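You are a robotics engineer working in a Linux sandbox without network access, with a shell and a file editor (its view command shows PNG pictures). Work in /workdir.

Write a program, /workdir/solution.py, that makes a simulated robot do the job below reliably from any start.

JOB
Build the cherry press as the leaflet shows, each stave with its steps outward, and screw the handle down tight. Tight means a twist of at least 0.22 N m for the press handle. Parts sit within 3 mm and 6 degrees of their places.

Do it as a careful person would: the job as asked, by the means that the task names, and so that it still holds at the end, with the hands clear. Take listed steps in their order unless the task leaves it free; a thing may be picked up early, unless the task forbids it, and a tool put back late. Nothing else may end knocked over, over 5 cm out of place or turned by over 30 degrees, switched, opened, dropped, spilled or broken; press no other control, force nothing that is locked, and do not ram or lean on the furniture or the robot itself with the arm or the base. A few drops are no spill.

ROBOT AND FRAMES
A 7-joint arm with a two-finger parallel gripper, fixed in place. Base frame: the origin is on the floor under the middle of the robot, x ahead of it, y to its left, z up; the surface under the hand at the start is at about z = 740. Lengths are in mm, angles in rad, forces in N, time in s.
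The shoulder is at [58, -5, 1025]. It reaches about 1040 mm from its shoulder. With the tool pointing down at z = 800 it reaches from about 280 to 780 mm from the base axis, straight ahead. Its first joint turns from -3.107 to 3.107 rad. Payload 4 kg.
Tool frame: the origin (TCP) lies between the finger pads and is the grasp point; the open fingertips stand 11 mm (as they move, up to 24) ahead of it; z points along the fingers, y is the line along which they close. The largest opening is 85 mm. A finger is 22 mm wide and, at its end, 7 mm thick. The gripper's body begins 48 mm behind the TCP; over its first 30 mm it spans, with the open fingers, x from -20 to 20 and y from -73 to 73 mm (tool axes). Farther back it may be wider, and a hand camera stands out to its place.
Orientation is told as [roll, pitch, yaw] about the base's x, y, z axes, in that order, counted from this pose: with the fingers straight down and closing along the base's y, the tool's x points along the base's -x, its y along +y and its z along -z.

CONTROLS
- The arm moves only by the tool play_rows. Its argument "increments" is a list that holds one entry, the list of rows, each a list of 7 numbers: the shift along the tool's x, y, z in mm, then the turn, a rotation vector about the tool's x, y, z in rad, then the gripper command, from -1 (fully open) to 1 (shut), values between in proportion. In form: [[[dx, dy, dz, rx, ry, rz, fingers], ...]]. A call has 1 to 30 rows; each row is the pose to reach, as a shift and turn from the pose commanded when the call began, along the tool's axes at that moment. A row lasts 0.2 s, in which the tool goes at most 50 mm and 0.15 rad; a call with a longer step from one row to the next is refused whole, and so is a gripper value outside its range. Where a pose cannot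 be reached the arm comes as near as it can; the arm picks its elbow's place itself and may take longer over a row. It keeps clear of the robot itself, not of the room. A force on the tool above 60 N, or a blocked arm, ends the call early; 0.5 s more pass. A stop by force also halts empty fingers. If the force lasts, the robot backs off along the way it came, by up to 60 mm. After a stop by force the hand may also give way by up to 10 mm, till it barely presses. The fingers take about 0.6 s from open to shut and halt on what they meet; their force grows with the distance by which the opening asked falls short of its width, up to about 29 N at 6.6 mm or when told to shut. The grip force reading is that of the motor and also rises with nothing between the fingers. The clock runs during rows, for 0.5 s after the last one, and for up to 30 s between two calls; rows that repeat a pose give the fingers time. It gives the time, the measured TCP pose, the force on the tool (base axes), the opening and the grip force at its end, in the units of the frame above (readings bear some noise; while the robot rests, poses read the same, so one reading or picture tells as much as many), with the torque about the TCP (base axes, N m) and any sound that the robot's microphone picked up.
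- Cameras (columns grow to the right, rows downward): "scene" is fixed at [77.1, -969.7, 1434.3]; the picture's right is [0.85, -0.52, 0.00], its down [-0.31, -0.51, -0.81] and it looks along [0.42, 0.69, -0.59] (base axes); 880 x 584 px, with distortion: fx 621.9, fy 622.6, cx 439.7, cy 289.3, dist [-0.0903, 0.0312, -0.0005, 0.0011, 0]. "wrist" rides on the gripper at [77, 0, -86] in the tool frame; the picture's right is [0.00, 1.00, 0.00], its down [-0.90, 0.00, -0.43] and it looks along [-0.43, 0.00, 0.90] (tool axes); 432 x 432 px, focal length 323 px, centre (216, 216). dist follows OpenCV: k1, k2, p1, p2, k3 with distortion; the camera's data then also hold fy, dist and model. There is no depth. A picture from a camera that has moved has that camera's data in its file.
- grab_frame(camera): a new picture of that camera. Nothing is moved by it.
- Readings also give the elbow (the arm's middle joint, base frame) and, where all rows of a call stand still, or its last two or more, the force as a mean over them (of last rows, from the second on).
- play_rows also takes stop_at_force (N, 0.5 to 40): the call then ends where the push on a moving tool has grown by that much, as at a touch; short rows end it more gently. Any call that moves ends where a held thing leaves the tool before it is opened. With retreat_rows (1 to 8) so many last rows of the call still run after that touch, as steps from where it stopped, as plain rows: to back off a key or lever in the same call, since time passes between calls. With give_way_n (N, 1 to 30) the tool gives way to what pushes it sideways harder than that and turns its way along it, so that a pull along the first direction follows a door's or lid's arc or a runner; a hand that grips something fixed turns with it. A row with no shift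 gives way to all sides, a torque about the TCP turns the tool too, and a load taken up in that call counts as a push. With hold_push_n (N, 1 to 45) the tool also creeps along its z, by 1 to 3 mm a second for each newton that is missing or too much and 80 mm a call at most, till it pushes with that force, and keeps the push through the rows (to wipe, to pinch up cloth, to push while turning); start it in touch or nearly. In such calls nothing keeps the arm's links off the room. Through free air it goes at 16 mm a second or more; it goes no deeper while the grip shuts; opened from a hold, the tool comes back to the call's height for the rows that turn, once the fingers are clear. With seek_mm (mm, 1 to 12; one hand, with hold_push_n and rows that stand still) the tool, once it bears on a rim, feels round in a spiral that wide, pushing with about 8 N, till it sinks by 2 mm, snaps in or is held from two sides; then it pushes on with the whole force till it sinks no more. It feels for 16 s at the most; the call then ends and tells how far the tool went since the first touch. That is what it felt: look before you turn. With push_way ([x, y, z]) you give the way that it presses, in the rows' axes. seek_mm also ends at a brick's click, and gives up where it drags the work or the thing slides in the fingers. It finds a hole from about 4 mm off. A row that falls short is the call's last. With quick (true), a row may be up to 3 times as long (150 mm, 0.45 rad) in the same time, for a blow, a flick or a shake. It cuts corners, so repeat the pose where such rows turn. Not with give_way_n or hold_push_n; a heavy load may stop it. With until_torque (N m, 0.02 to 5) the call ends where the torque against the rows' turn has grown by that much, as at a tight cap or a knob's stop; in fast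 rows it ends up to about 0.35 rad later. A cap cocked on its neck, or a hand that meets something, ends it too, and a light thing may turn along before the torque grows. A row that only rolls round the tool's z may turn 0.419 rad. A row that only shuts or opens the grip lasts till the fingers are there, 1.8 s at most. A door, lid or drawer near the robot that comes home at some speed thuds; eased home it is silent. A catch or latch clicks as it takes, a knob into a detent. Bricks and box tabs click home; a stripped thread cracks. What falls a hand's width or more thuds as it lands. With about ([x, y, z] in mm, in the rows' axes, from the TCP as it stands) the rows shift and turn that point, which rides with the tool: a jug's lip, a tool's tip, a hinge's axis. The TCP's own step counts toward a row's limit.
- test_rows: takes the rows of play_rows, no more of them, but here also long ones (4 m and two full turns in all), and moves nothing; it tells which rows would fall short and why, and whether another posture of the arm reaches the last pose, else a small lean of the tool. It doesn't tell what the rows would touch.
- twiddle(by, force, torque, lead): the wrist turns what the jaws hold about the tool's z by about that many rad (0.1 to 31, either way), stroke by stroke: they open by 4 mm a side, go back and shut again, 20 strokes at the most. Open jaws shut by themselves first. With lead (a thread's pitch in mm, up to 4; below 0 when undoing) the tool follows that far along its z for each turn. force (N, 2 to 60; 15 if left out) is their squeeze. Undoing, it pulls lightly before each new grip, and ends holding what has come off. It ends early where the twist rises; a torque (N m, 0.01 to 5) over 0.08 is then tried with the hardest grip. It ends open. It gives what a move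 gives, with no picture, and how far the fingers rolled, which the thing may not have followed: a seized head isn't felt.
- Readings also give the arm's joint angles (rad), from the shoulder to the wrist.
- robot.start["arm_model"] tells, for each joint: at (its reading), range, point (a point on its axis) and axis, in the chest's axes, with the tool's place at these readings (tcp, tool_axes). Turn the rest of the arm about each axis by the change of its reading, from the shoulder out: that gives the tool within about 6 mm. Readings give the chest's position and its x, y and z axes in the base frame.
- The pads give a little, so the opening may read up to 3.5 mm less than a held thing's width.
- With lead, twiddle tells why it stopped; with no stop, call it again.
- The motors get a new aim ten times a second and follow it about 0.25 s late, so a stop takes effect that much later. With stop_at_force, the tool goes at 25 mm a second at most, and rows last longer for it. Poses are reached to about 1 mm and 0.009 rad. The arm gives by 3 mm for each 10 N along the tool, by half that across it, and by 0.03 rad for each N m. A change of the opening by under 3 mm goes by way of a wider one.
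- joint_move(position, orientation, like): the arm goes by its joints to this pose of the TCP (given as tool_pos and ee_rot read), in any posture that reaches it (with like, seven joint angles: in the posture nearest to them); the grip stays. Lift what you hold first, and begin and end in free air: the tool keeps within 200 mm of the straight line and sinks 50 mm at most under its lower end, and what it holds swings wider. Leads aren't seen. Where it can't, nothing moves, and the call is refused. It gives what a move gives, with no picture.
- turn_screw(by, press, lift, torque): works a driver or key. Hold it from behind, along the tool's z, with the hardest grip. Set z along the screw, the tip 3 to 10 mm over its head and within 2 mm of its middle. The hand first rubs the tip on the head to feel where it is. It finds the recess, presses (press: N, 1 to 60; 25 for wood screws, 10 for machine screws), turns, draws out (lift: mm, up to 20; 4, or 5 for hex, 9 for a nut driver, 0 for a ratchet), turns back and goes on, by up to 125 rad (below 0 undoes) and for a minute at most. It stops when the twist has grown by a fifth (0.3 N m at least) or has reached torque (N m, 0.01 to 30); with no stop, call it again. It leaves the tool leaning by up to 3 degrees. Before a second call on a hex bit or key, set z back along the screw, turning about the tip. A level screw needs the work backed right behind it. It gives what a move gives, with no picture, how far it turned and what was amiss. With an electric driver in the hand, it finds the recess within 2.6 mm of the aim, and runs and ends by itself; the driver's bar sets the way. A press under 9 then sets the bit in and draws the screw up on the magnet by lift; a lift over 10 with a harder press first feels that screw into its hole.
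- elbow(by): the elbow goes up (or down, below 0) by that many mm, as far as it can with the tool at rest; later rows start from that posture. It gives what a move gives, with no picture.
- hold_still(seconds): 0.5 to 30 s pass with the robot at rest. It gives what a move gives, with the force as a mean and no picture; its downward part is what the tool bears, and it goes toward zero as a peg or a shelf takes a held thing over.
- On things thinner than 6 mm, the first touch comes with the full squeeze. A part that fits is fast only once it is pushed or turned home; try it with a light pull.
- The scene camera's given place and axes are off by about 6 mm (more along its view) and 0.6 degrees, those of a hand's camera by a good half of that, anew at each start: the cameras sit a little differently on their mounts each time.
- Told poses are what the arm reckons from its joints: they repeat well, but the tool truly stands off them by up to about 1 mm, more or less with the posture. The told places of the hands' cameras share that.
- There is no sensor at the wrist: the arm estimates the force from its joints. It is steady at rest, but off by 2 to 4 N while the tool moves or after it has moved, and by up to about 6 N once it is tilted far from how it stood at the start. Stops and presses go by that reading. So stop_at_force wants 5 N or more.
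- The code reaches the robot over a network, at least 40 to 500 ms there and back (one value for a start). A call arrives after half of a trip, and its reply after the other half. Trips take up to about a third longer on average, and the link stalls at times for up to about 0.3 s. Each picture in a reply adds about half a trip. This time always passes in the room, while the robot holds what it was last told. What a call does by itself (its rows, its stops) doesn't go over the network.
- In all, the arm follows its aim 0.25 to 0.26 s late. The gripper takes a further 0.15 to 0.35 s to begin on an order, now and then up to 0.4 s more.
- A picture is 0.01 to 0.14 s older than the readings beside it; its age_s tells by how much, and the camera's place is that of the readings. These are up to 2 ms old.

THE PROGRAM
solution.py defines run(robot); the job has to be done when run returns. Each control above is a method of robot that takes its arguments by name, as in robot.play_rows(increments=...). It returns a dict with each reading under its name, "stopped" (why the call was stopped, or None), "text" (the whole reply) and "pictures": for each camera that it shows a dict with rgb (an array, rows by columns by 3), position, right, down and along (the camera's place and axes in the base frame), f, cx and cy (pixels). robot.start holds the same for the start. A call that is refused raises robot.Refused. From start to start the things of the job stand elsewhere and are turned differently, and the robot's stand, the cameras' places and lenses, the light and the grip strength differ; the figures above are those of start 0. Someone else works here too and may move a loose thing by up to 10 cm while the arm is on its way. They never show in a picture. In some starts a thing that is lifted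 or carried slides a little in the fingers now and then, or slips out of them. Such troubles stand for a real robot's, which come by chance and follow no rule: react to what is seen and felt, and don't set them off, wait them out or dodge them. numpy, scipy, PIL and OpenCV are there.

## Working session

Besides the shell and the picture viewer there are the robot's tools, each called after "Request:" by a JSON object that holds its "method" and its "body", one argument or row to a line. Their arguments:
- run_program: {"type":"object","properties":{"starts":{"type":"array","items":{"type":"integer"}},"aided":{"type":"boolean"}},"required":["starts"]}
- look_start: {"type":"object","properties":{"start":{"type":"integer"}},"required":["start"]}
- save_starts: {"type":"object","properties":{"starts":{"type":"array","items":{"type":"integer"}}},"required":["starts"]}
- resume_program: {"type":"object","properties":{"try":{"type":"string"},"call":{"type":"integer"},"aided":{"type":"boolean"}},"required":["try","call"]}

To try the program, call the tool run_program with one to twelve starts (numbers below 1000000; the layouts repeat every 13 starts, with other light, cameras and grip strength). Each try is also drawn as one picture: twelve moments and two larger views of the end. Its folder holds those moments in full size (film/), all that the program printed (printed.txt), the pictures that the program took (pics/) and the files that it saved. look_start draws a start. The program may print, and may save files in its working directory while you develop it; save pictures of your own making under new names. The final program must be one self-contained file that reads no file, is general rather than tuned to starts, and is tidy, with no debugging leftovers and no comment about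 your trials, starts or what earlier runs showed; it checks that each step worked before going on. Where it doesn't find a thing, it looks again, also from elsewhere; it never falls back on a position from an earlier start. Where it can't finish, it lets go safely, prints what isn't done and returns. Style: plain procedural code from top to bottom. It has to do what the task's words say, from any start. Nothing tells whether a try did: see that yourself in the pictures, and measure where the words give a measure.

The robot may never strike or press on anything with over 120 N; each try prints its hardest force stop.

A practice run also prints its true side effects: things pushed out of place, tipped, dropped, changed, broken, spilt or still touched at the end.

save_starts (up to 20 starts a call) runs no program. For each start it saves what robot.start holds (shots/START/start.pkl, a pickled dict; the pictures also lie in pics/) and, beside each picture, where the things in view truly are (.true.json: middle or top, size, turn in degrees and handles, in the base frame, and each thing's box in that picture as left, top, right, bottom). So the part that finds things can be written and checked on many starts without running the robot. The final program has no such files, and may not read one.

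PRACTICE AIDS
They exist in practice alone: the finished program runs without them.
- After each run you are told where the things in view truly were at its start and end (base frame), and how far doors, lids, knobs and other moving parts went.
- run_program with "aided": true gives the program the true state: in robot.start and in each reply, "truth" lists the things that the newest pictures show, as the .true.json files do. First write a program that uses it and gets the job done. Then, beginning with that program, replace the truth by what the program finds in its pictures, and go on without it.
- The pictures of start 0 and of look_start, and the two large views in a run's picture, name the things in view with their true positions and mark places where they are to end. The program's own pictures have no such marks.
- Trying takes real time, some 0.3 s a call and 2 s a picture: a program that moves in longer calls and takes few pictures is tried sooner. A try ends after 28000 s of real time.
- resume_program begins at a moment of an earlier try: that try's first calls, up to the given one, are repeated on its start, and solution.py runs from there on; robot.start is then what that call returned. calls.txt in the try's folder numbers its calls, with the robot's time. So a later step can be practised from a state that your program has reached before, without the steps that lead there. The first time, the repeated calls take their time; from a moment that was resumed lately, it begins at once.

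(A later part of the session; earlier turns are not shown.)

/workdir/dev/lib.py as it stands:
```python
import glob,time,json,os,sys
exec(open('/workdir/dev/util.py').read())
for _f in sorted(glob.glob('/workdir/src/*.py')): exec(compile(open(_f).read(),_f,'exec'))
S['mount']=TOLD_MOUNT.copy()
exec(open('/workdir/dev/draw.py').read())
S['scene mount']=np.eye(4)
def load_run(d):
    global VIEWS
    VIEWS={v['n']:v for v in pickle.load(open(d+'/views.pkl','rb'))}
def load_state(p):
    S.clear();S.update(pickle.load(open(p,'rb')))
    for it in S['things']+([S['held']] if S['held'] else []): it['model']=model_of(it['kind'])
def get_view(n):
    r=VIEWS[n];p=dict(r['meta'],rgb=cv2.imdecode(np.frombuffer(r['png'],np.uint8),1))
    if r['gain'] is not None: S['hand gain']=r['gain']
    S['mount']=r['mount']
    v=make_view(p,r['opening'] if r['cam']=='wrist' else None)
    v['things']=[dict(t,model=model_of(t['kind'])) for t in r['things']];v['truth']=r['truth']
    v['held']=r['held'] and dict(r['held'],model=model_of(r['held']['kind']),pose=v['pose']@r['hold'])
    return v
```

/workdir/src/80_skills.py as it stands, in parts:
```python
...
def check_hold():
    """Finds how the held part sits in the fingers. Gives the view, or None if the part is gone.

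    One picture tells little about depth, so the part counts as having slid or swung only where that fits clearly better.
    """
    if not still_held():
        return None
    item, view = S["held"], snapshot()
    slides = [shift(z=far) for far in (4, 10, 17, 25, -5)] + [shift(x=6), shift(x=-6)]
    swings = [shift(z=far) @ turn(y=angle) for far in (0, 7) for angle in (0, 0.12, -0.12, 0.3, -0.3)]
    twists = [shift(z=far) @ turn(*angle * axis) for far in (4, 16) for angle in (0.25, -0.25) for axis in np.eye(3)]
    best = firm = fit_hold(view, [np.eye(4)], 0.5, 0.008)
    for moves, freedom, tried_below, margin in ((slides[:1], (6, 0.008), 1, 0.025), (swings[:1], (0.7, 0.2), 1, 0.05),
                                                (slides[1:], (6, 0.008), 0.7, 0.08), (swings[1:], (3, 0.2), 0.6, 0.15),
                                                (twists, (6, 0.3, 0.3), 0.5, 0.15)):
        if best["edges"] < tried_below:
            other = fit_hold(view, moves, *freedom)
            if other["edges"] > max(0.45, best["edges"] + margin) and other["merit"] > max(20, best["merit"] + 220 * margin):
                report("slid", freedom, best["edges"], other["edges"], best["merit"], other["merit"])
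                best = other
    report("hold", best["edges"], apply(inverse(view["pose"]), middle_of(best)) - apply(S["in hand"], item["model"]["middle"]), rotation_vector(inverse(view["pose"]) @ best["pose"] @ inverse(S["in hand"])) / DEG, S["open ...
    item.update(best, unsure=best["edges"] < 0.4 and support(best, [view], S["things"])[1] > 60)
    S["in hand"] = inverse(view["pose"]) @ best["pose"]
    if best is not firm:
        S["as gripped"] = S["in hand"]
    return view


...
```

```bash
cd /workdir && export OMP_NUM_THREADS=1; ALL=1 K=stave TH=3 python3 dev/holds.py "017_start11*" "017_start12[0-3]" > /tmp/h1.txt & ALL=1 K=stave TAG=b TH=3 python3 dev/holds.py "017_start12[4-9]" > /tmp/h2.txt; wait; cat /tmp/h1.txt /tmp/h2.txt | sed -E 's/stav //; s/ +/ /g; s/\(6, 0.008\)/SL/g; s/\(0.7, 0.2\)/SW/g' | cut -c1-110
```

```text
118 82 width was 1 now [-0.5 0.8 -0.1] e0.84 due184 SW 0.61>0.84 +71
118 124 top was 5 now [-0.4 2.7 3.2] e0.56 due146 
118 126 top was 5 now [0.1 3.3 3.3] e0.57 due144 
118 129 top DOWN was 4 now [0.2 0.8 2.4] e0.63 due153 SL 0.52>0.55 +8 SW 0.55>0.63 +21
118 135 top was 3 now [-0. -2.1 -1.1] e0.67 due154 SL 0.64>0.67 +12
118 477 width was 5 now [-0.2 1.4 0. ] e0.81 due222 SL 0.47>0.81 +117
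119 121 width DOWN was 2 now [-0.7 0.3 0.4] e0.79 due169 SW 0.73>0.79 +11
119 300 top was 2 now [-0.6 -1. -0.9] e0.82 due88 SW 0.73>0.82 +26
119 308 top DOWN was 2 now [-1.6 0.4 -3. ] e0.77 due85 SL 0.71>0.77 +23
120 309 width was 2 now [-0.1 0.6 0. ] e0.76 due175 SL 0.72>0.76 +11
120 334 top DOWN was 3 now [ 0. -1.4 -0.8] e0.65 due97 SL 0.43>0.65 +36
120 547 width was 2 now [-0.7 0.9 0.4] e0.75 due184 SW 0.69>0.75 +21
121 110 middle was 7 now [0.6 1. 5.4] e0.63 due160 SW 0.49>0.63 +37
121 113 middle was 5 now [-0.5 1.5 3.9] e0.74 due154 SW 0.66>0.74 +27
121 116 middle was 4 now [0.1 1.6 3.3] e0.76 due160 
121 118 middle was 4 now [0. 0.1 0.6] e0.80 due149 SL 0.76>0.80 +11
121 205 width was 5 now [-0.1 0.7 0. ] e0.81 due189 SL 0.43>0.81 +108
121 287 width was 2 now [-0.1 -0.1 -0.6] e0.81 due178 SW 0.66>0.81 +42
121 335 width was 45 now [-0.7 -2.4 44.8] e0.05 due165 
122 517 top was 2 now [-0.7 1.4 -2.6] e0.68 due106 SL 0.64>0.68 +6
122 520 top DOWN was 3 now [-0.8 1.9 -2.5] e0.74 due92 
122 545 width was 2 now [ 0.2 -0.1 -1.3] e0.81 due182 SW 0.59>0.81 +78
122 569 top was 1 now [-0.8 -1.1 -1.9] e0.77 due106 SL 0.74>0.77 +6
('stave', 'middle', False) 10 err [0.8 4.3 5.5] edges [63. 72. 80.]
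('stave', 'middle', True) 3 err [0.4 0.5 0.5] edges [78. 79. 79.]
('stave', 'top', False) 150 err [1. 2. 4.7] edges [56. 68. 77.]
('stave', 'top', True) 50 err [1.3 2.4 3.4] edges [60. 65. 74.]
('stave', 'width', False) 231 err [ 1. 1.7 44.8] edges [ 5. 77. 87.]
('stave', 'width', True) 74 err [1.1 2. 2.5] edges [71. 78. 85.]
125 58 width was 2 now [ 0.7 -0.3 -1. ] e0.79 due171 SL 0.50>0.79 +83
125 254 top was 9 now [ 0.9 0.1 -0.7] e0.87 due162 SL 0.57>0.63 +19 SL 0.63>0.87 +72
125 311 width was 2 now [-0.5 0.8 -1.1] e0.80 due177 SL 0.39>0.80 +102
125 392 top DOWN was 4 now [ 0.2 2.2 -2.1] e0.59 due106 SL 0.51>0.59 +21
125 405 top was 2 now [ 1.4 0.3 -1.4] e0.75 due140 SW 0.69>0.75 +14
125 556 top was 11 now [0.8 1.2 0.4] e0.74 due144 SL 0.32>0.56 +63 SL 0.56>0.74 +43
126 166 width was 5 now [-0.3 0.4 0.2] e0.90 due175 SL 0.24>0.47 +87 SW 0.47>0.90 +158
126 332 width was 16 now [12. -9. 1.3] e0.18 due188 
126 337 width was 15 now [-0.6 0.7 -1.8] e0.61 due201 (6, 0.3, 0.3) 0.09>0.61 +313
126 341 width was 2 now [ 0.1 -0.3 -1.1] e0.88 due244 SW 0.64>0.88 +122
126 447 width was 1 now [-0.8 0.7 -0.5] e0.69 due182 SW 0.56>0.69 +33
126 717 top was 4 now [-0. -3.3 0.8] e0.63 due148 
126 719 top was 4 now [ 0.3 -3.4 -0.1] e0.63 due114 
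126 722 top DOWN was 4 now [-0. -3.3 0.6] e0.64 due114 
126 737 top was 3 now [ 0.3 -1.5 1.3] e0.69 due144 SW 0.64>0.69 +14
126 755 top was 4 now [ 0.3 -1. 1.1] e0.70 due143 SL 0.55>0.63 +19 SW 0.63>0.70 +21
126 760 top was 2 now [ 0.5 -0.1 -0.7] e0.77 due146 SL 0.74>0.77 +11
127 149 width was 2 now [-0.1 0.9 0.2] e0.83 due174 SW 0.61>0.83 +62
127 279 width was 1 now [ 0.5 -0. -0.4] e0.91 due200 (3, 0.2) 0.51>0.91 +171
127 381 width was 4 now [ 0.6 -0.1 -0.2] e0.87 due167 SL 0.35>0.87 +179
127 544 width was 1 now [ 1. -0.3 -0.1] e0.84 due152 SW 0.70>0.84 +55
127 574 width was 3 now [ 0.5 1. -0.4] e0.84 due175 SL 0.58>0.62 +8 SW 0.62>0.84 +77
127 595 top was 9 now [0.2 1. 1. ] e0.83 due150 SL 0.54>0.83 +87
127 691 width was 3 now [ 0.5 1.4 -0.5] e0.78 due184 SL 0.35>0.78 +118
127 778 width was 2 now [ 0.3 1. -0.6] e0.81 due209 SL 0.55>0.81 +82
127 799 middle was 33 now [-12.9 10.5 28.9] e0.28 due124 
127 803 middle was 33 now [-1.1 16. 28.8] e0.36 due125 
127 805 middle was 34 now [-1.9 16.2 29.3] e0.35 due125 
127 807 middle DOWN was 34 now [-1.8 16.4 30.1] e0.36 due126 
127 878 top was 2 now [ 2.3 -0.2 3.3] e0.47 due70 SL 0.42>0.47 +7
127 880 top was 4 now [ 1.4 -0.3 6.6] e0.57 due72 SL 0.49>0.57 +11
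127 884 top was 6 now [ 1.6 -2. 5.8] e0.57 due75 
127 886 top was 6 now [ 1.6 -1.6 5.8] e0.55 due73 
127 889 top DOWN was 7 now [ 1.5 -1.2 4.2] e0.55 due72 SL 0.48>0.55 +8
128 108 top was 1 now [ 0.2 -0.3 -1.1] e0.60 due130 SW 0.49>0.60 +24
128 211 width was 2 now [ 1.4 -0.7 0.1] e0.77 due170 SW 0.65>0.77 +32
128 343 top was 8 now [-0. 0.2 1.6] e0.64 due145 SL 0.48>0.64 +45
128 347 top was 1 now [ 0.6 -0.3 -0.6] e0.69 due147 SL 0.65>0.69 +8
128 477 top was 2 now [-0.4 0.3 -0. ] e0.74 due140 SW 0.63>0.74 +29
129 306 top was 1 now [-0.4 0.4 -5.3] e0.75 due73 SL 0.70>0.75 +10
129 309 top was 5 now [-0.2 0.4 -4.7] e0.67 due73 
129 311 top was 5 now [-0.1 0. -4.8] e0.70 due73 
129 314 top DOWN was 5 now [-0.2 0.1 -5.4] e0.70 due73 
('stave', 'middle', False) 13 err [ 1.1 33.3 33.5] edges [28. 35. 77.]
('stave', 'middle', True) 4 err [ 1. 24.4 34.4] edges [36. 46. 74.]
('stave', 'top', False) 164 err [1. 1.9 6.7] edges [47. 61. 75.]
('stave', 'top', True) 55 err [1.1 2.3 5.4] edges [48. 57. 69.]
('stave', 'width', False) 229 err [ 0.9 1.4 15. ] edges [18. 71. 85.]
('stave', 'width', True) 70 err [1. 1.5 2.1] edges [67. 71. 83.]
```

```bash
cd /workdir && ls && wc -l src/* && cat dev/mk.py dev/mk.sh dev/lint.py dev/t2.py && cat dev/dry.py | head -120
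```

```text
dev
lay
pics
runs
shots
solution.py
src
start0
v
    97 src/10_geometry.py
   243 src/20_models.py
   214 src/30_fitting.py
   105 src/40_arm.py
   238 src/50_paths.py
   362 src/60_finding.py
   221 src/65_knowing.py
   314 src/70_grasps.py
    84 src/75_pushes.py
   283 src/80_skills.py
   122 src/90_main.py
  2283 total
#!/usr/bin/env python3
# usage: mk.py TAIL [state.pkl]  -> solution.py with dev harness
import sys,glob,base64,zlib,re,ast
s=''.join(open(f).read() for f in sorted(glob.glob('/workdir/src/*.py')))+open('/workdir/dev/harness.py').read()+open(sys.argv[1]).read()
if len(sys.argv)>2:
    s+='\nRESUME=(%d,%r)\n'%(int(re.findall(r'state_(\d+)',sys.argv[2])[0]),base64.b64encode(zlib.compress(open(sys.argv[2],'rb').read())).decode())
else: s+='\nRESUME=None\n'
ast.parse(s);open('/workdir/solution.py','w').write(s)
#!/bin/bash
# usage: mk.sh [dev tail files...]  -> solution.py
cd /workdir; cat src/*.py "$@" > solution.py; python3 -c "import ast;ast.parse(open('solution.py').read())"
# undefined / unused names in a file
import ast,sys,builtins,symtable,re
s=open(sys.argv[1]).read();top=symtable.symtable(s,'x','exec')
defined={x.get_name() for x in top.get_symbols() if x.is_assigned() or x.is_imported() or x.is_namespace()};used=set()
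def walk(t):
    for x in t.get_symbols():
        if x.is_referenced() and (x.is_global() or t is top):
            used.add(x.get_name())
            if x.get_name() not in defined and not hasattr(builtins,x.get_name()): print('undefined',x.get_name(),'in',t.get_name())
    for c in t.get_children(): walk(c)
walk(top);print('unused',defined-used)
for f in ast.parse(s).body:
    if isinstance(f,ast.FunctionDef):
        st={n.id for n in ast.walk(f) if isinstance(n,ast.Name) and isinstance(n.ctx,ast.Store)}|{a.arg for a in f.args.args};ld={n.id for n in ast.walk(f) if isinstance(n,ast.Name) and isinstance(n.ctx,ast.Load)}
        if st-ld-{'_'}: print('unused local',f.name,st-ld-{'_'})
        if st&defined-{'k','_'}: print('shadows',f.name,st&defined)
print('long lines',sum(len(l)>125 for l in s.split('\n')))
def dev_main(robot):
    if not RESUME: return _run(robot)
    if S['held']: S['tight'] = screw_down(S['held'])
    build_press(); back_out(max(48, S["opening"])); print(steps_left(), S['tight'])
# dry.py STATE [seed]: the whole job with a perfect kinematic robot and perfect sight
exec(open('/workdir/dev/lib.py').read())
np.set_printoptions(precision=0,suppress=True,linewidth=150)
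load_state(sys.argv[1]);seed=int(sys.argv[2]) if len(sys.argv)>2 else 0
OUT=[];V=os.environ.get('V')
def report(*w):
    if V: print(*[('%s%s'%(x['kind'],middle_of(x)) if isinstance(x,dict) else x) for x in w])
    if w[0]=='plan': OUT.append(w[1]['kind'][:2]+('>'+{None:'T','rack':'R','pan':'P'}[w[2][0]]+('%.0f'%w[2][2] if w[2][2]>8 else '') if w[2] else '>none%s'%middle_of(w[1])[:2]))
    elif w[0] in('no route','no entry','no way out','aside'): OUT.append('['+w[0]+']')
    elif w[0]=='push': OUT.append('[push %s]'%(w[1] and round(w[1][0])))
def _at(T):
    S['aim']=S['tool']=T;q=joints_for(T,.5)
    if q is None or joints_for(T,.12) is None: OUT.append('[REACH]')
    if q is not None: S['reply']['joint angles']=np.insert(q,2,0)
    return True
def play(poses,**o): return _at(poses[-1])
def swing_to(q): return _at(pose_for(q)[0])
def snapshot(): return dict(pose=S['tool'],opening=S['opening'])
def set_fingers(o): S['opening']=S.pop('expect') if o==0 and 'expect' in S else o
_pick=pick
def pick(item,g):
    S['expect']=g['way']['width'];r=_pick(item,g);S.pop('expect',0);return r
def refit(item,view,f): return dict(thing(item['kind'],item['pose']),edges=.9,colour=.9,merit=100)
def let_down(pose,*a): return _at(pose@inverse(S['in hand']))
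def inspect(item):
    back_out(max(48,S['opening']));views=[]
    for slant in(20,35):
        v=look_at(landmarks(item),140+1.3*item['model']['radius'],slant,views,[item]);views+=[v] if v else []
    if len(views)<2: OUT.append('[noview]')
    return item
def take_stock(*a): OUT.append('[survey]');return True
def screw_down(h): h['seat']=shift(z=194);h['pose']=S['pan']['pose']@shift(z=194);S['things'].append(h);S['held']=None;return True
if os.path.exists('dev/dry2.py'): exec(open('dev/dry2.py').read())
if seed:
    rng=np.random.default_rng(seed)
    for it in loose():
        for _ in range(200):
            c=middle_of(it)+np.r_[rng.uniform(-70,70,2),0];rests=RESTS.get(it['kind'],[UPRIGHT])
            P=laid(it['kind'],rests[0 if rng.random()<float(os.environ.get('UP',.75)) else rng.integers(len(rests))],c,rng.uniform(0,7))
            if inside_table(c)>35 and length((c-S['shoulder'])[:2])<920 and gap_to(it['model'],P,cloud_without(it),9)>3: it['pose']=P;break
t0=time.time();res='OK'
for kind in STEPS[len(built()):]:
    if not build_in(kind):
        res='FAIL '+kind;pickle.dump(S,open('/tmp/dry_%s_%d.pkl'%(sys.argv[1].split('/')[-1][:-4],seed),'wb'));break
print(sys.argv[1].split('/')[-1],seed,res,'%.0fs'%(time.time()-t0),' '.join(OUT).replace('st>R st>P','ok')[:int(os.environ.get('W',330))])
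```

```bash
cd /workdir && export OMP_NUM_THREADS=1 && (ls lay/L*.pkl | nohup xargs -P2 -n1 timeout 400 python3 dev/dry.py > /tmp/dry.txt 2>&1 &) ; cat src/10_geometry.py src/20_models.py src/30_fitting.py
```

```text
"""Builds the cherry press as its leaflet shows and screws the handle down tight.

Every part is found by fitting a solid model of it to the edges in the hand camera's pictures.
Grasps and paths are searched for with a model of the arm and hand. A stave is picked up by its
width, stood in the rack, taken again by its top and pushed into the pan. Parts that lie badly are
first laid down at a better place. Poses are 4 x 4 matrices, lengths mm, angles rad.
"""
import functools
import itertools

import cv2
import numpy as np
from scipy import ndimage
from scipy.linalg import block_diag
from scipy.spatial import ConvexHull, cKDTree
from scipy.spatial.transform import Rotation

PI = np.pi
DEG = PI / 180
TABLE = 740.0

S = {}  # what is known of the robot and the table right now


# ---------------------------------------------------------------- poses

def shift(x=0.0, y=0.0, z=0.0):
    T = np.eye(4)
    T[:3, 3] = x, y, z
    return T


def turn(x=0.0, y=0.0, z=0.0):
    """The pose that turns by this rotation vector."""
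    T = np.eye(4)
    T[:3, :3] = cv2.Rodrigues(np.array([x, y, z], float))[0]
    return T


def frame(x, y, z, origin=(0, 0, 0)):
    T = np.eye(4)
    T[:3] = np.array([x, y, z, origin], float).T
    return T


def inverse(T):
    M = np.eye(4)
    M[:3, :3] = T[:3, :3].T
    M[:3, 3] = -T[:3, 3] @ T[:3, :3]
    return M


def apply(T, points):
    return np.asarray(points) @ T[:3, :3].T + T[:3, 3]


def length(v):
    return np.linalg.norm(v, axis=-1)


def unit(v):
    return np.asarray(v) / np.maximum(length(v), 1e-9)[..., None]


def wrap(angle):
    return (angle + PI) % (2 * PI) - PI


def rotation_vector(T):
    return Rotation.from_matrix(T[:3, :3]).as_rotvec()


def heading(v):
    return np.arctan2(v[1], v[0])


def tilt_of(T):
    return np.arccos(np.clip(T[2, 2], -1, 1))


def difference(A, B):
    """Distance and angle between two poses."""
    cosine = (np.sum(A[:3, :3] * B[:3, :3]) - 1) / 2
    return length(A[:3, 3] - B[:3, 3]), np.arccos(np.clip(cosine, -1, 1))


def between(A, B, count):
    """So many even steps from A to B, without A."""
    D = inverse(A) @ B
    w = rotation_vector(D)
    return [A @ shift(*D[:3, 3] * k / count) @ turn(*w * k / count) for k in range(1, count + 1)]


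def about(point, T):
    """The turn T, taken about a point."""
    return shift(*point) @ T @ shift(*-np.asarray(point))


# ---------------------------------------------------------------- solid models

GREEN, OAK, WALNUT, RED = (130, 150, 118), (152, 106, 60), (88, 58, 48), (128, 40, 38)
PALE, BLACK, STEEL, BRASS = (172, 165, 155), (45, 46, 44), (135, 138, 135), (175, 140, 50)
LIGHT_RED = (165, 70, 65)
BASKET = 48.0  # from the spindle's axis to the back of a stave
SPINDLE_TOP = 208.0
RACK_SLOTS = list(itertools.product((-55, 55), (-75, -25, 25, 75)))


def box(x0, x1, y0, y1, z0, z1):
    return np.array(list(itertools.product((x0, x1), (y0, y1), (z0, z1))), float)


def lathe(profile, sides=32):
    """Corners of a round body with this (radius, height) outline."""
    a = np.arange(sides) * 2 * PI / sides
    return np.vstack([np.c_[r * np.cos(a), r * np.sin(a), np.full(sides, z)] for r, z in profile])


def cylinder(radius, z0, z1, sides=32):
    return lathe([(radius, z0), (radius, z1)], sides)


def piece(colour, solid, *holes):
    return colour, [solid, *holes]


def stave_section(thickness, z):
    x = np.linspace(-17, 17, 7)
    front = np.sqrt((BASKET + thickness) ** 2 - x ** 2) - BASKET
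    return np.c_[np.r_[x, -17, 17], np.r_[front, 0.25, 0.25], np.full(9, z)]


def stave_shape():
    """x runs across it, y from its flat back to its steps, z from the tenon's tip to its top."""
    tenon = np.vstack([box(-12, 12, 4, 14, 3, 11), box(-10, 10, 6, 12, 0, 5)])
    levels = [[(17.7, 11), (17.7, 31)], [(14, 31), (14, 76)], [(10, 76), (10, 102.5), (7.5, 107)]]
    return [piece(OAK, tenon)] + [piece(OAK, np.vstack([stave_section(*s) for s in level])) for level in levels]


def pan_shape():
    """The origin is on the table under the spindle; the spout points along -y."""
    gutter = box(-10.6, 10.6, -121, -80, 50, 67)
    pieces = [piece(RED, lathe([(89.2, 43), (94, 66)], 48), lathe([(85.1, 50), (89, 66)], 48), gutter),
              piece(RED, box(-14, 14, -121, -86, 45.5, 64), gutter),
              piece(STEEL, lathe([(5.9, 50), (5.9, 205), (4.4, SPINDLE_TOP)], 20))]
    for k in range(8):
        T = turn(z=k * PI / 4) @ shift(y=57)
        pieces.append(piece(LIGHT_RED, apply(T, box(-16.1, 16.1, -8.8, 8.8, 50, 61.8)),
                            apply(T, box(-12.5, 12.5, -5.55, 5.55, 50, 61.8))))
    for k in (1, 3, 5, 7):
        T = turn(z=k * PI / 4)
        pieces.append(piece(BLACK, apply(T @ shift(y=98), cylinder(14.5, 0, 5, 16))))
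        pieces.append(piece(RED, apply(T, np.vstack([box(-8, 8, 89, 106, 4, 5), box(-8, 8, 66, 85, 43, 44)]))))
    return pieces


def rack_shape():
    slots = [box(-12.7, 12.7, -5.7, 5.7, 6, 17.8) + (x, y, 0) for x, y in RACK_SLOTS]
    return [piece(PALE, box(-85, 85, -105, 105, 0, 17.8), *slots)]


def hoop_shape(colour, radius):
    lugs = [piece(colour, box(radius - 1, radius + 24, -3.4, 3.4, 0, 15.6) * (side, 1, 1)) for side in (-1, 1)]
    return [piece(colour, cylinder(radius, 0, 16, 64), cylinder(radius - 3.3, 0, 16, 64))] + lugs


def plunger_shape():
    return [piece(OAK, cylinder(46, 0, 16, 48), cylinder(6.5, 0, 16, 20)),
            piece(OAK, cylinder(19, 16, 100), cylinder(6.5, 16, 100, 20))]


def handle_shape():
    bar = shift(z=24.3) @ turn(y=PI / 2)
    ball = lathe([(8 * np.sin(a), 8 * np.cos(a)) for a in np.linspace(0.2, PI - 0.2, 9)], 18)
    pieces = [piece(RED, cylinder(15, 0, 32), cylinder(6.2, 0, 32, 20))]
    for side in (-1, 1):
        pieces.append(piece(RED, apply(bar, cylinder(4.8, side * 14, side * 50, 18))))
        pieces.append(piece(RED, ball + (side * 56, 0, 24.3)))
    return pieces


SHAPES = {"stave": stave_shape, "pan": pan_shape, "rack": rack_shape, "plunger": plunger_shape,
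          "handle": handle_shape,
          "wide hoop": lambda: hoop_shape(BLACK, 66.5),
          "narrow hoop": lambda: hoop_shape(STEEL, 62.5),
          "block": lambda: [piece(WALNUT, box(-42, 42, -18, 18, 0, 16), cylinder(7, 0, 16, 20))],
          "collar": lambda: [piece(BRASS, cylinder(17, 0, 12), cylinder(7.5, 0, 12, 20))]}
SHINY = ("narrow hoop", "collar")


def fingertip(opening):
    """How far the fingertips stand ahead of the TCP."""
    return np.sqrt(57.5 ** 2 - (opening / 2 - 5.5) ** 2) - 33


def finger_bodies(opening):
    """Pad, finger, knuckle, inner link and outer links on the tool's +y side."""
    half, tip = opening / 2, fingertip(opening)
    swing = 0.8 * (1 - opening / 85) - 0.13
    y, z = 30.6 + 31.8 * np.cos(swing), -83.5 + 31.8 * np.sin(swing)
    inner, outer = box(-1, 1, half + 2, half + 14, tip - 50, tip - 38), box(-1, 1, half + 20, half + 31, tip - 56, tip - 46)
    knuckle = np.vstack([inner, outer]) * (14, 1, 1)
    return [box(-11, 11, half, half + 7.5, tip - 37.5, tip),
            np.vstack([box(-7.5, 7.5, half + 5, half + y, tip - 40, tip - z) for y, z in ((11.3, 6.5), (13.3, 11))]),
            np.vstack([box(-8, 8, half + 5, half + 11, tip - 40, tip - 18), knuckle]),
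            np.vstack([inner * (20, 1, 1), box(-20, 20, 7, 21, -85, -71)]),
            np.vstack([knuckle, box(-14, 14, 8, 38, -90, -76), box(-14, 14, y - 9, y + 10, z - 8, z + 10)])]


def finger_shape(opening):
    """Both fingers, a little too large, for telling what they hide."""
    return [piece(BLACK, (body[:, None] + box(-1, 1, -0.6, 1, -1, 1)).reshape(-1, 3) * (1, side, 1))
            for body in finger_bodies(opening) for side in (-1, 1)]


def hand_shape(opening):
    """The fingers on the +y side, and the palm, wrist and cameras with some room around them."""
    rest = [box(-15, 15, -20, 20, -70, -47), box(-22, 22, -44, 44, -95, -63), lathe([(40, -84), (50, -105), (52, -330)], 12),
            np.vstack([box(56, 108, -20, 20, -120, -74), box(35, 70, -20, 20, -150, -120)]),
            box(30, 88, -54, 54, -182, -128), box(-64, -30, -24, 24, -142, -82)]
    return [piece(BLACK, body) for body in finger_bodies(opening) + rest]


def convex(points):
    """Planes of a convex body, and its edges with the normals of the faces on both sides."""
    hull = ConvexHull(points)
    planes, face = np.unique(hull.equations.round(5) + 0.0, axis=0, return_inverse=True)
    edges = []
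    for i, (corners, neighbours) in enumerate(zip(hull.simplices, hull.neighbors)):
        for k, j in enumerate(neighbours):
            if face[i] < face[j]:
                edges.append([points[corners[k - 1]], points[corners[k - 2]],
                              planes[face[i], :3], planes[face[j], :3]])
    return planes, np.array(edges)


def build(pieces, spacing=2.5):
    """A model: convex bodies with convex holes, and points along all of their edges."""
    planes, solids, holes, colours, edges, corners = [], [], [], [], [], []
    for colour, bodies in pieces:
        solids.append(len(planes))
        colours.append(colour)
        corners.append(bodies[0])
        for k, body in enumerate(bodies):
            faces, lines = convex(body)
            if k:
                holes.append((solids[-1], len(planes)))
                faces[:, 3] -= 0.02
                lines = lines[np.sum(lines[:, 2] * lines[:, 3], 1) < 0.92]
                lines[:, 3] = -lines[:, 2]
            planes.append(faces)
            edges.extend(lines)
    marks = []
    for a, b, left, right in edges:
        count = max(1, round(length(b - a) / spacing))
        marks += [[*a + (b - a) * (k + 0.5) / count, *(b - a) / count, *left, *right] for k in range(count)]
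    marks, every = np.array(marks), np.vstack(corners)
    middle = (every.min(0) + every.max(0)) / 2
    return dict(planes=np.vstack(planes).astype(np.float32), first=np.cumsum([0] + [len(p) for p in planes[:-1]]),
                solids=np.array(solids), holes=holes, colours=np.array(colours, float), corners=corners,
                marks=marks[:, :3], along=marks[:, 3:6], left=marks[:, 6:9], right=marks[:, 9:],
                hull=every[ConvexHull(every).vertices], low=every.min(0), high=every.max(0), middle=middle,
                radius=length(every - middle).max())


@functools.cache
def model_of(kind):
    return build(SHAPES[kind](), 4.0 if kind in ("pan", "rack") else 2.5)


@functools.cache
def finger_model(opening):
    return build(finger_shape(opening), 50.0)


def fingertip_model():
    """The rounded ends of the open pads, as a picture shows them."""
    a = np.linspace(0, PI / 2, 6)
    outline = zip(np.r_[7.9 + 2.2 * np.cos(a), 10.1], np.r_[8 + 2.2 * np.sin(a), -20])
    pad = np.vstack([box(-x, x, 42.5, 51, z, z) for x, z in outline])
    model = build([piece(BLACK, pad * (1, side, 1)) for side in (-1, 1)], 1.0)
    shown = (model["marks"][:, 2] > -12) & (np.abs(model["marks"][:, 1]) < 48)
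    return model | {key: model[key][shown] for key in ("marks", "along", "left", "right")}


@functools.cache
def hand_model(opening):
    return build(hand_shape(opening), 50.0)


@functools.cache
def skin_of(kind):
    """Points all over a part's surface."""
    model = model_of(kind)
    low, high = model["low"], model["high"]
    step = 6.0 if kind in ("pan", "rack") else 4.0
    grid = np.stack(np.meshgrid(*[np.linspace(a, b, int((b - a) / step) + 2) for a, b in zip(low, high)]), -1)
    grid = grid.reshape(-1, 3)
    depth = np.concatenate([distance_to(model, part) for part in np.array_split(grid, 20)])
    marks = model["marks"][np.abs(distance_to(model, model["marks"])) < 0.1]
    points = np.vstack([marks, grid[(depth < 0.01) & (depth > -0.6 * step)]])
    return points[np.unique((points / (step / 2)).round(), axis=0, return_index=True)[1]]


def thing(kind, pose):
    return dict(kind=kind, pose=pose, model=model_of(kind))


def middle_of(item):
    return apply(item["pose"], item["model"]["middle"])


def cast(item, origin, rays):
    """For rays from one origin: the multiple of each at which it meets the thing, the normal and the colour there."""
    model, T = item["model"], item["pose"]
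    normals = model["planes"][:, :3]
    slope = normals @ (rays @ T[:3, :3]).astype(np.float32).T
    slope[np.abs(slope) < 1e-7] = 1e-7
    at = (-(normals @ apply(inverse(T), origin) + model["planes"][:, 3])).astype(np.float32)[:, None] / slope
    falling = slope < 0
    enter = np.array([part.max(0) for part in np.split(np.where(falling, at, -np.inf), model["first"][1:])])
    leave = np.array([part.min(0) for part in np.split(np.where(falling, np.inf, at), model["first"][1:])])
    for solid, hole in model["holes"]:
        inside = (enter[hole] <= enter[solid]) & (enter[solid] < leave[hole])
        enter[solid, inside] = leave[hole, inside]
    enter = np.where((enter < leave) & (enter > 0), enter, np.inf)[model["solids"]]
    reach = enter.min(0)
    face = (at == reach).argmax(0)
    facing = -np.sign(slope[face, np.arange(len(rays))])
    return reach, (normals[face] * facing[:, None]) @ T[:3, :3].T, model["colours"][enter.argmin(0)]


def distance_to(model, points):
    """Distance of points from a model's surface, below zero inside; too small off its corners."""
    heights = model["planes"][:, :3] @ np.asarray(points, np.float32).T + model["planes"][:, 3:]
    body = np.array([part.max(0) for part in np.split(heights, model["first"][1:])])
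    for solid, hole in model["holes"]:
        body[solid] = np.maximum(body[solid], -body[hole])
    return body[model["solids"]].min(0)


# ---------------------------------------------------------------- fitting models to pictures

TOLD_MOUNT = frame((0, 1, 0), (-0.9026, 0, -0.4305), (-0.4305, 0, 0.9026), (77, 0, -86.1))
OPPONENT = np.array([[0.33, 0.33, 0.33], [1, -1, 0], [0.3, 0.3, -0.6]], np.float32)


def make_view(picture, opening=None):
    """A picture, its colours balanced on the table top. With an opening, it is the hand camera's."""
    rgb = picture["rgb"].astype(np.float32)
    few = rgb[::4, ::4].reshape(-1, 3)
    r, g, b = few.T
    green = few[(g * g > 1.22 * r * b) & (g > 0.92 * r) & (b > 0.58 * g) & (g > 60)]
    key = "scene gain" if opening is None else "hand gain"
    if len(green) > 400:
        S[key] = np.array(GREEN, np.float32) / np.median(green, axis=0)
    rgb *= S.get(key, 1)
    camera = frame(picture["right"], picture["down"], picture["along"], picture["position"])
    camera[:3, :3] = Rotation.from_matrix(camera[:3, :3]).as_matrix()
    return dict(rgb=rgb, tones=cv2.GaussianBlur(rgb @ OPPONENT.T, (0, 0), 0.6), opening=opening,
                pose=camera if opening is None else camera @ inverse(TOLD_MOUNT), dist=picture.get("dist"),
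                focal=np.array([picture["f"], picture.get("fy", picture["f"])]),
                centre=np.array([picture["cx"], picture["cy"]]) - 0.5)


def camera_of(view):
    return view["pose"] @ S["scene mount" if view["opening"] is None else "mount"]


def project(view, points):
    """Pixels of points, and whether they are in the picture."""
    local = apply(inverse(camera_of(view)), points)
    xy = local[..., :2] / np.maximum(local[..., 2:], 1.0)
    square = np.sum(xy ** 2, -1, keepdims=True)
    if view["dist"] is not None:
        k1, k2, p1, p2, k3 = view["dist"]
        radial = 1 + square * (k1 + square * (k2 + square * k3))
        xy = xy * (radial + 2 * (xy @ [p2, p1])[..., None]) + square * [p2, p1]
    pixels = xy * view["focal"] + view["centre"]
    size = np.array(view["rgb"].shape[1::-1])
    return pixels, (local[..., 2] > 20) & (square[..., 0] < 2) & np.all((pixels > 2) & (pixels < size - 3), -1)


def rays_through(view, pixels):
    """The hand camera's place, and its rays through some pixels."""
    camera = camera_of(view)
    return camera[:3, 3], np.c_[(pixels - view["centre"]) / view["focal"], np.ones(len(pixels))] @ camera[:3, :3].T


def sample(image, pixels):
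    """An image's values at a two-dimensional array of pixels."""
    return cv2.remap(image, np.clip(pixels, -9, 2000).astype(np.float32), None, cv2.INTER_LINEAR,
                     borderMode=cv2.BORDER_REPLICATE)


def fingers_in(view):
    """The fingers in a view, and what they carried past."""
    if view["opening"] is None or view.get("of fingers"):
        return []
    return [dict(kind="hand", pose=view["pose"], model=finger_model(round(view["opening"])))] + view.get("carried", [])


def trace(items, origin, rays):
    """What rays meet first: how far along, which of the things (-1 for none), and the colour to be expected."""
    reach, owner = np.full(len(rays), np.inf), np.full(len(rays), -1)
    colour = np.tile(np.array(GREEN) * 0.85, (len(rays), 1))
    ways = unit(rays)
    for k, item in enumerate(items):
        toward = middle_of(item) - origin
        near = np.flatnonzero(toward @ toward - (ways @ toward) ** 2 < item["model"]["radius"] ** 2)
        if len(near):
            at, normal, paint = cast(item, origin, rays[near])
            closer = at < reach[near]
            near = near[closer]
            reach[near], owner[near] = at[closer], k
            colour[near] = paint[closer] * np.clip(0.45 + 0.55 * normal[closer, 2:], 0.25, 1)
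    return reach, owner, colour


def visible_edges(item, view, others):
    """The edge points of a thing that should show in a view, with the change of tone across each."""
    model, T, camera = item["model"], item["pose"], camera_of(view)
    eye = camera[:3, 3]
    sight = apply(inverse(T), eye) - model["marks"]
    left, right = np.sum(sight * model["left"], 1) > 0, np.sum(sight * model["right"], 1) > 0
    sharp = np.sum(model["left"] * model["right"], 1) < 0.92
    points = apply(T, model["marks"])
    index = np.flatnonzero(((left != right) | (sharp & left)) & project(view, points)[1])
    if len(index) < 4:
        return None
    rays = points[index] - eye
    depth = rays @ camera[:3, 2]
    aside = unit(np.cross(rays, model["along"][index] @ T[:3, :3].T)) * (depth / view["focal"][0])[:, None]
    items = [item] + [other for other in others if other is not item] + fingers_in(view)
    reach, owner, colour = (np.split(a, 3) for a in trace(items, eye, np.vstack([rays, rays + aside, rays - aside])))
    change = (colour[1] - colour[2]) @ OPPONENT.T
    keep = (reach[0] > 1 - 0.8 / depth) & (length(change) > 9) & ((owner[1] == 0) | (owner[2] == 0))
    for k in (1, 2):
        keep &= (owner[k] == 0) | (reach[k] > 1 - 1.5 / depth)
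    if keep.sum() < 4:
        return None
    return dict(index=index[keep], change=change[keep], outward=(1.0 * (owner[2] == 0) - (owner[1] == 0))[keep])


def match_edges(item, view, edges, span):
    """Looks across each edge point, so many pixels far, for the like edge in the picture."""
    model, T = item["model"], item["pose"]
    points = apply(T, model["marks"][edges["index"]])
    pixels = project(view, points)[0]
    along = project(view, points + model["along"][edges["index"]] @ T[:3, :3].T)[0] - pixels
    tangent = unit(along)
    normal = np.c_[-tangent[:, 1], tangent[:, 0]]
    step = 0.5 if span < 5 else 1.0
    offsets = np.arange(-np.ceil(span / step) - 2, np.ceil(span / step) + 3) * step
    line = pixels[:, None] + offsets[:, None] * normal[:, None]
    tones = sum(sample(view["tones"], line + k * tangent[:, None]) for k in (-1.3, 0, 1.3)) / 3
    slope = (tones[:, 2:] - tones[:, :-2]) / (2 * step) * (140 / (tones[:, 1:-1, :1] + 40))
    unlike = 1.0 if item["kind"] in SHINY else 0.6 if view.get("in shadow") else 0.15
    strength = np.maximum(np.einsum("nkc,nc->nk", slope, unit(edges["change"])), unlike * length(slope))
    before, here, after = strength[:, :-2], strength[:, 1:-1], strength[:, 2:]
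    offsets = offsets[2:-2]
    merit = np.where((here >= before) & (here > after), here * np.exp(-0.7 * (offsets / span) ** 2), 0)
    best = np.arange(len(points)), merit.argmax(1)
    bend = np.minimum(before[best] + after[best] - 2 * here[best], -1e-6)
    miss = offsets[best[1]] + step * np.clip(0.5 * (before[best] - after[best]) / bend, -0.5, 0.5)
    wanted = np.clip(0.12 * length(edges["change"]), 3, 7)
    found = np.clip((here[best] - 1.2) / wanted, 0, 1) * (merit[best] > 0)
    weight = np.minimum(length(along), 6) / 4 * np.clip(length(edges["change"]) / 35, 0, 1)
    return dict(edges, points=points, pixels=pixels, normal=normal, miss=miss, found=found, weight=weight)


def edge_equations(item, view, match, span):
    """Weighted linear equations for a small move of the thing (base axes) and of the camera (its own axes).

    Blur and glare make an outline fatter or thinner all round, so that is left out of them.
    """
    camera = camera_of(view)
    local = apply(inverse(camera), match["points"])
    pull = match["normal"] * view["focal"] / local[:, 2:]
    pull = np.c_[pull, -np.sum(pull * local[:, :2], 1) / local[:, 2]]
    world = pull @ camera[:3, :3].T
    rows = np.c_[world, np.cross(match["points"] - middle_of(item), world), -pull, -np.cross(local, pull),
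                 match["miss"], match["outward"]]
    scale = max(0.5, span / 3)
    weight = match["weight"] * match["found"] / (1 + (match["miss"] / scale) ** 2) ** 2 / scale ** 2
    square = rows.T @ (rows * weight[:, None])
    square -= np.outer(square[-1], square[-1]) / (square[-1, -1] + 6)
    return square[:12, :12], square[:12, 12]


def table_equations(item):
    """Equations that keep a thing from sinking into the table."""
    points = apply(item["pose"], item["model"]["hull"])
    points = points[points[:, 2] < TABLE - 0.3]
    rows = np.c_[points * 0 + [0, 0, 1], np.cross(points - middle_of(item), [0, 0, 1])]
    weight = 30 / max(1, len(points))
    return weight * rows.T @ rows, weight * rows.T @ (TABLE - 0.3 - points[:, 2])


def leeway(shifts, turns, axes=None, pivot=(0, 0, 0)):
    """How firmly a pose is believed: from the likely errors along and about some axes (else the base's).

    The turns are about a pivot, given from the thing's middle.
    """
    R = np.kron(np.eye(2), np.eye(3) if axes is None else axes[:3, :3])
    R[3:, :3] = np.cross(pivot, R[:3, :3].T).T
    return R @ np.diag(1 / np.r_[shifts, turns] ** 2) @ R.T


FLAT = leeway((30, 30, 0.05), (1e-4, 1e-4, 0.5))
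FREE = leeway((15, 15, 8), (0.2, 0.2, 0.3))
FIXED = leeway((1e-3, 1e-3, 1e-3), (1e-5, 1e-5, 1e-5))
MOUNT_LEEWAY = leeway((4, 4, 4), (0.01, 0.01, 0.01))


def fit(items, views, spans, firmness=FLAT, others=(), mount=None):
    """Moves things, and the camera mount if one is named, until their edges lie on those in the views."""
    size = 6 * len(items) + 6
    prior = block_diag(*[item.get("firmness", firmness) for item in items], MOUNT_LEEWAY if mount else FIXED * 1e4)
    moved = np.zeros(size)
    scene = list(items) + [other for other in others if all(other is not item for item in items)]
    for span in spans:
        pairs = [(k, view, visible_edges(item, view, scene)) for k, item in enumerate(items) for view in views]
        for _ in range(3):
            A, b = prior.copy(), -prior @ moved
            for k, view, edges in pairs:
                if edges is not None:
                    square, side = edge_equations(items[k], view, match_edges(items[k], view, edges, span), span)
                    own = np.r_[6 * k:6 * k + 6, size - 6:size]
                    A[np.ix_(own, own)] += square
                    b[own] += side
            for k, item in enumerate(items):
                square, side = table_equations(item)
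                A[6 * k:6 * k + 6, 6 * k:6 * k + 6] += square
                b[6 * k:6 * k + 6] += side
            change = np.linalg.solve(A, b)
            moved += change
            for item, step in zip(items, change.reshape(-1, 6)):
                item["pose"] = shift(*step[:3]) @ about(middle_of(item), turn(*step[3:])) @ item["pose"]
            if mount:
                S[mount] = S[mount] @ shift(*change[-6:-3]) @ turn(*change[-3:])


def support(item, views, others=()):
    """How much of a thing's edges is found in the views just where it should be, and how much should show."""
    seen = due = 0.0
    for view in views:
        edges = visible_edges(item, view, others)
        if edges is not None:
            match = match_edges(item, view, edges, 2.5)
            seen += np.sum(match["weight"] * match["found"] * np.exp(-(match["miss"] / 1.5) ** 2))
            due += match["weight"].sum()
    return seen, due
```

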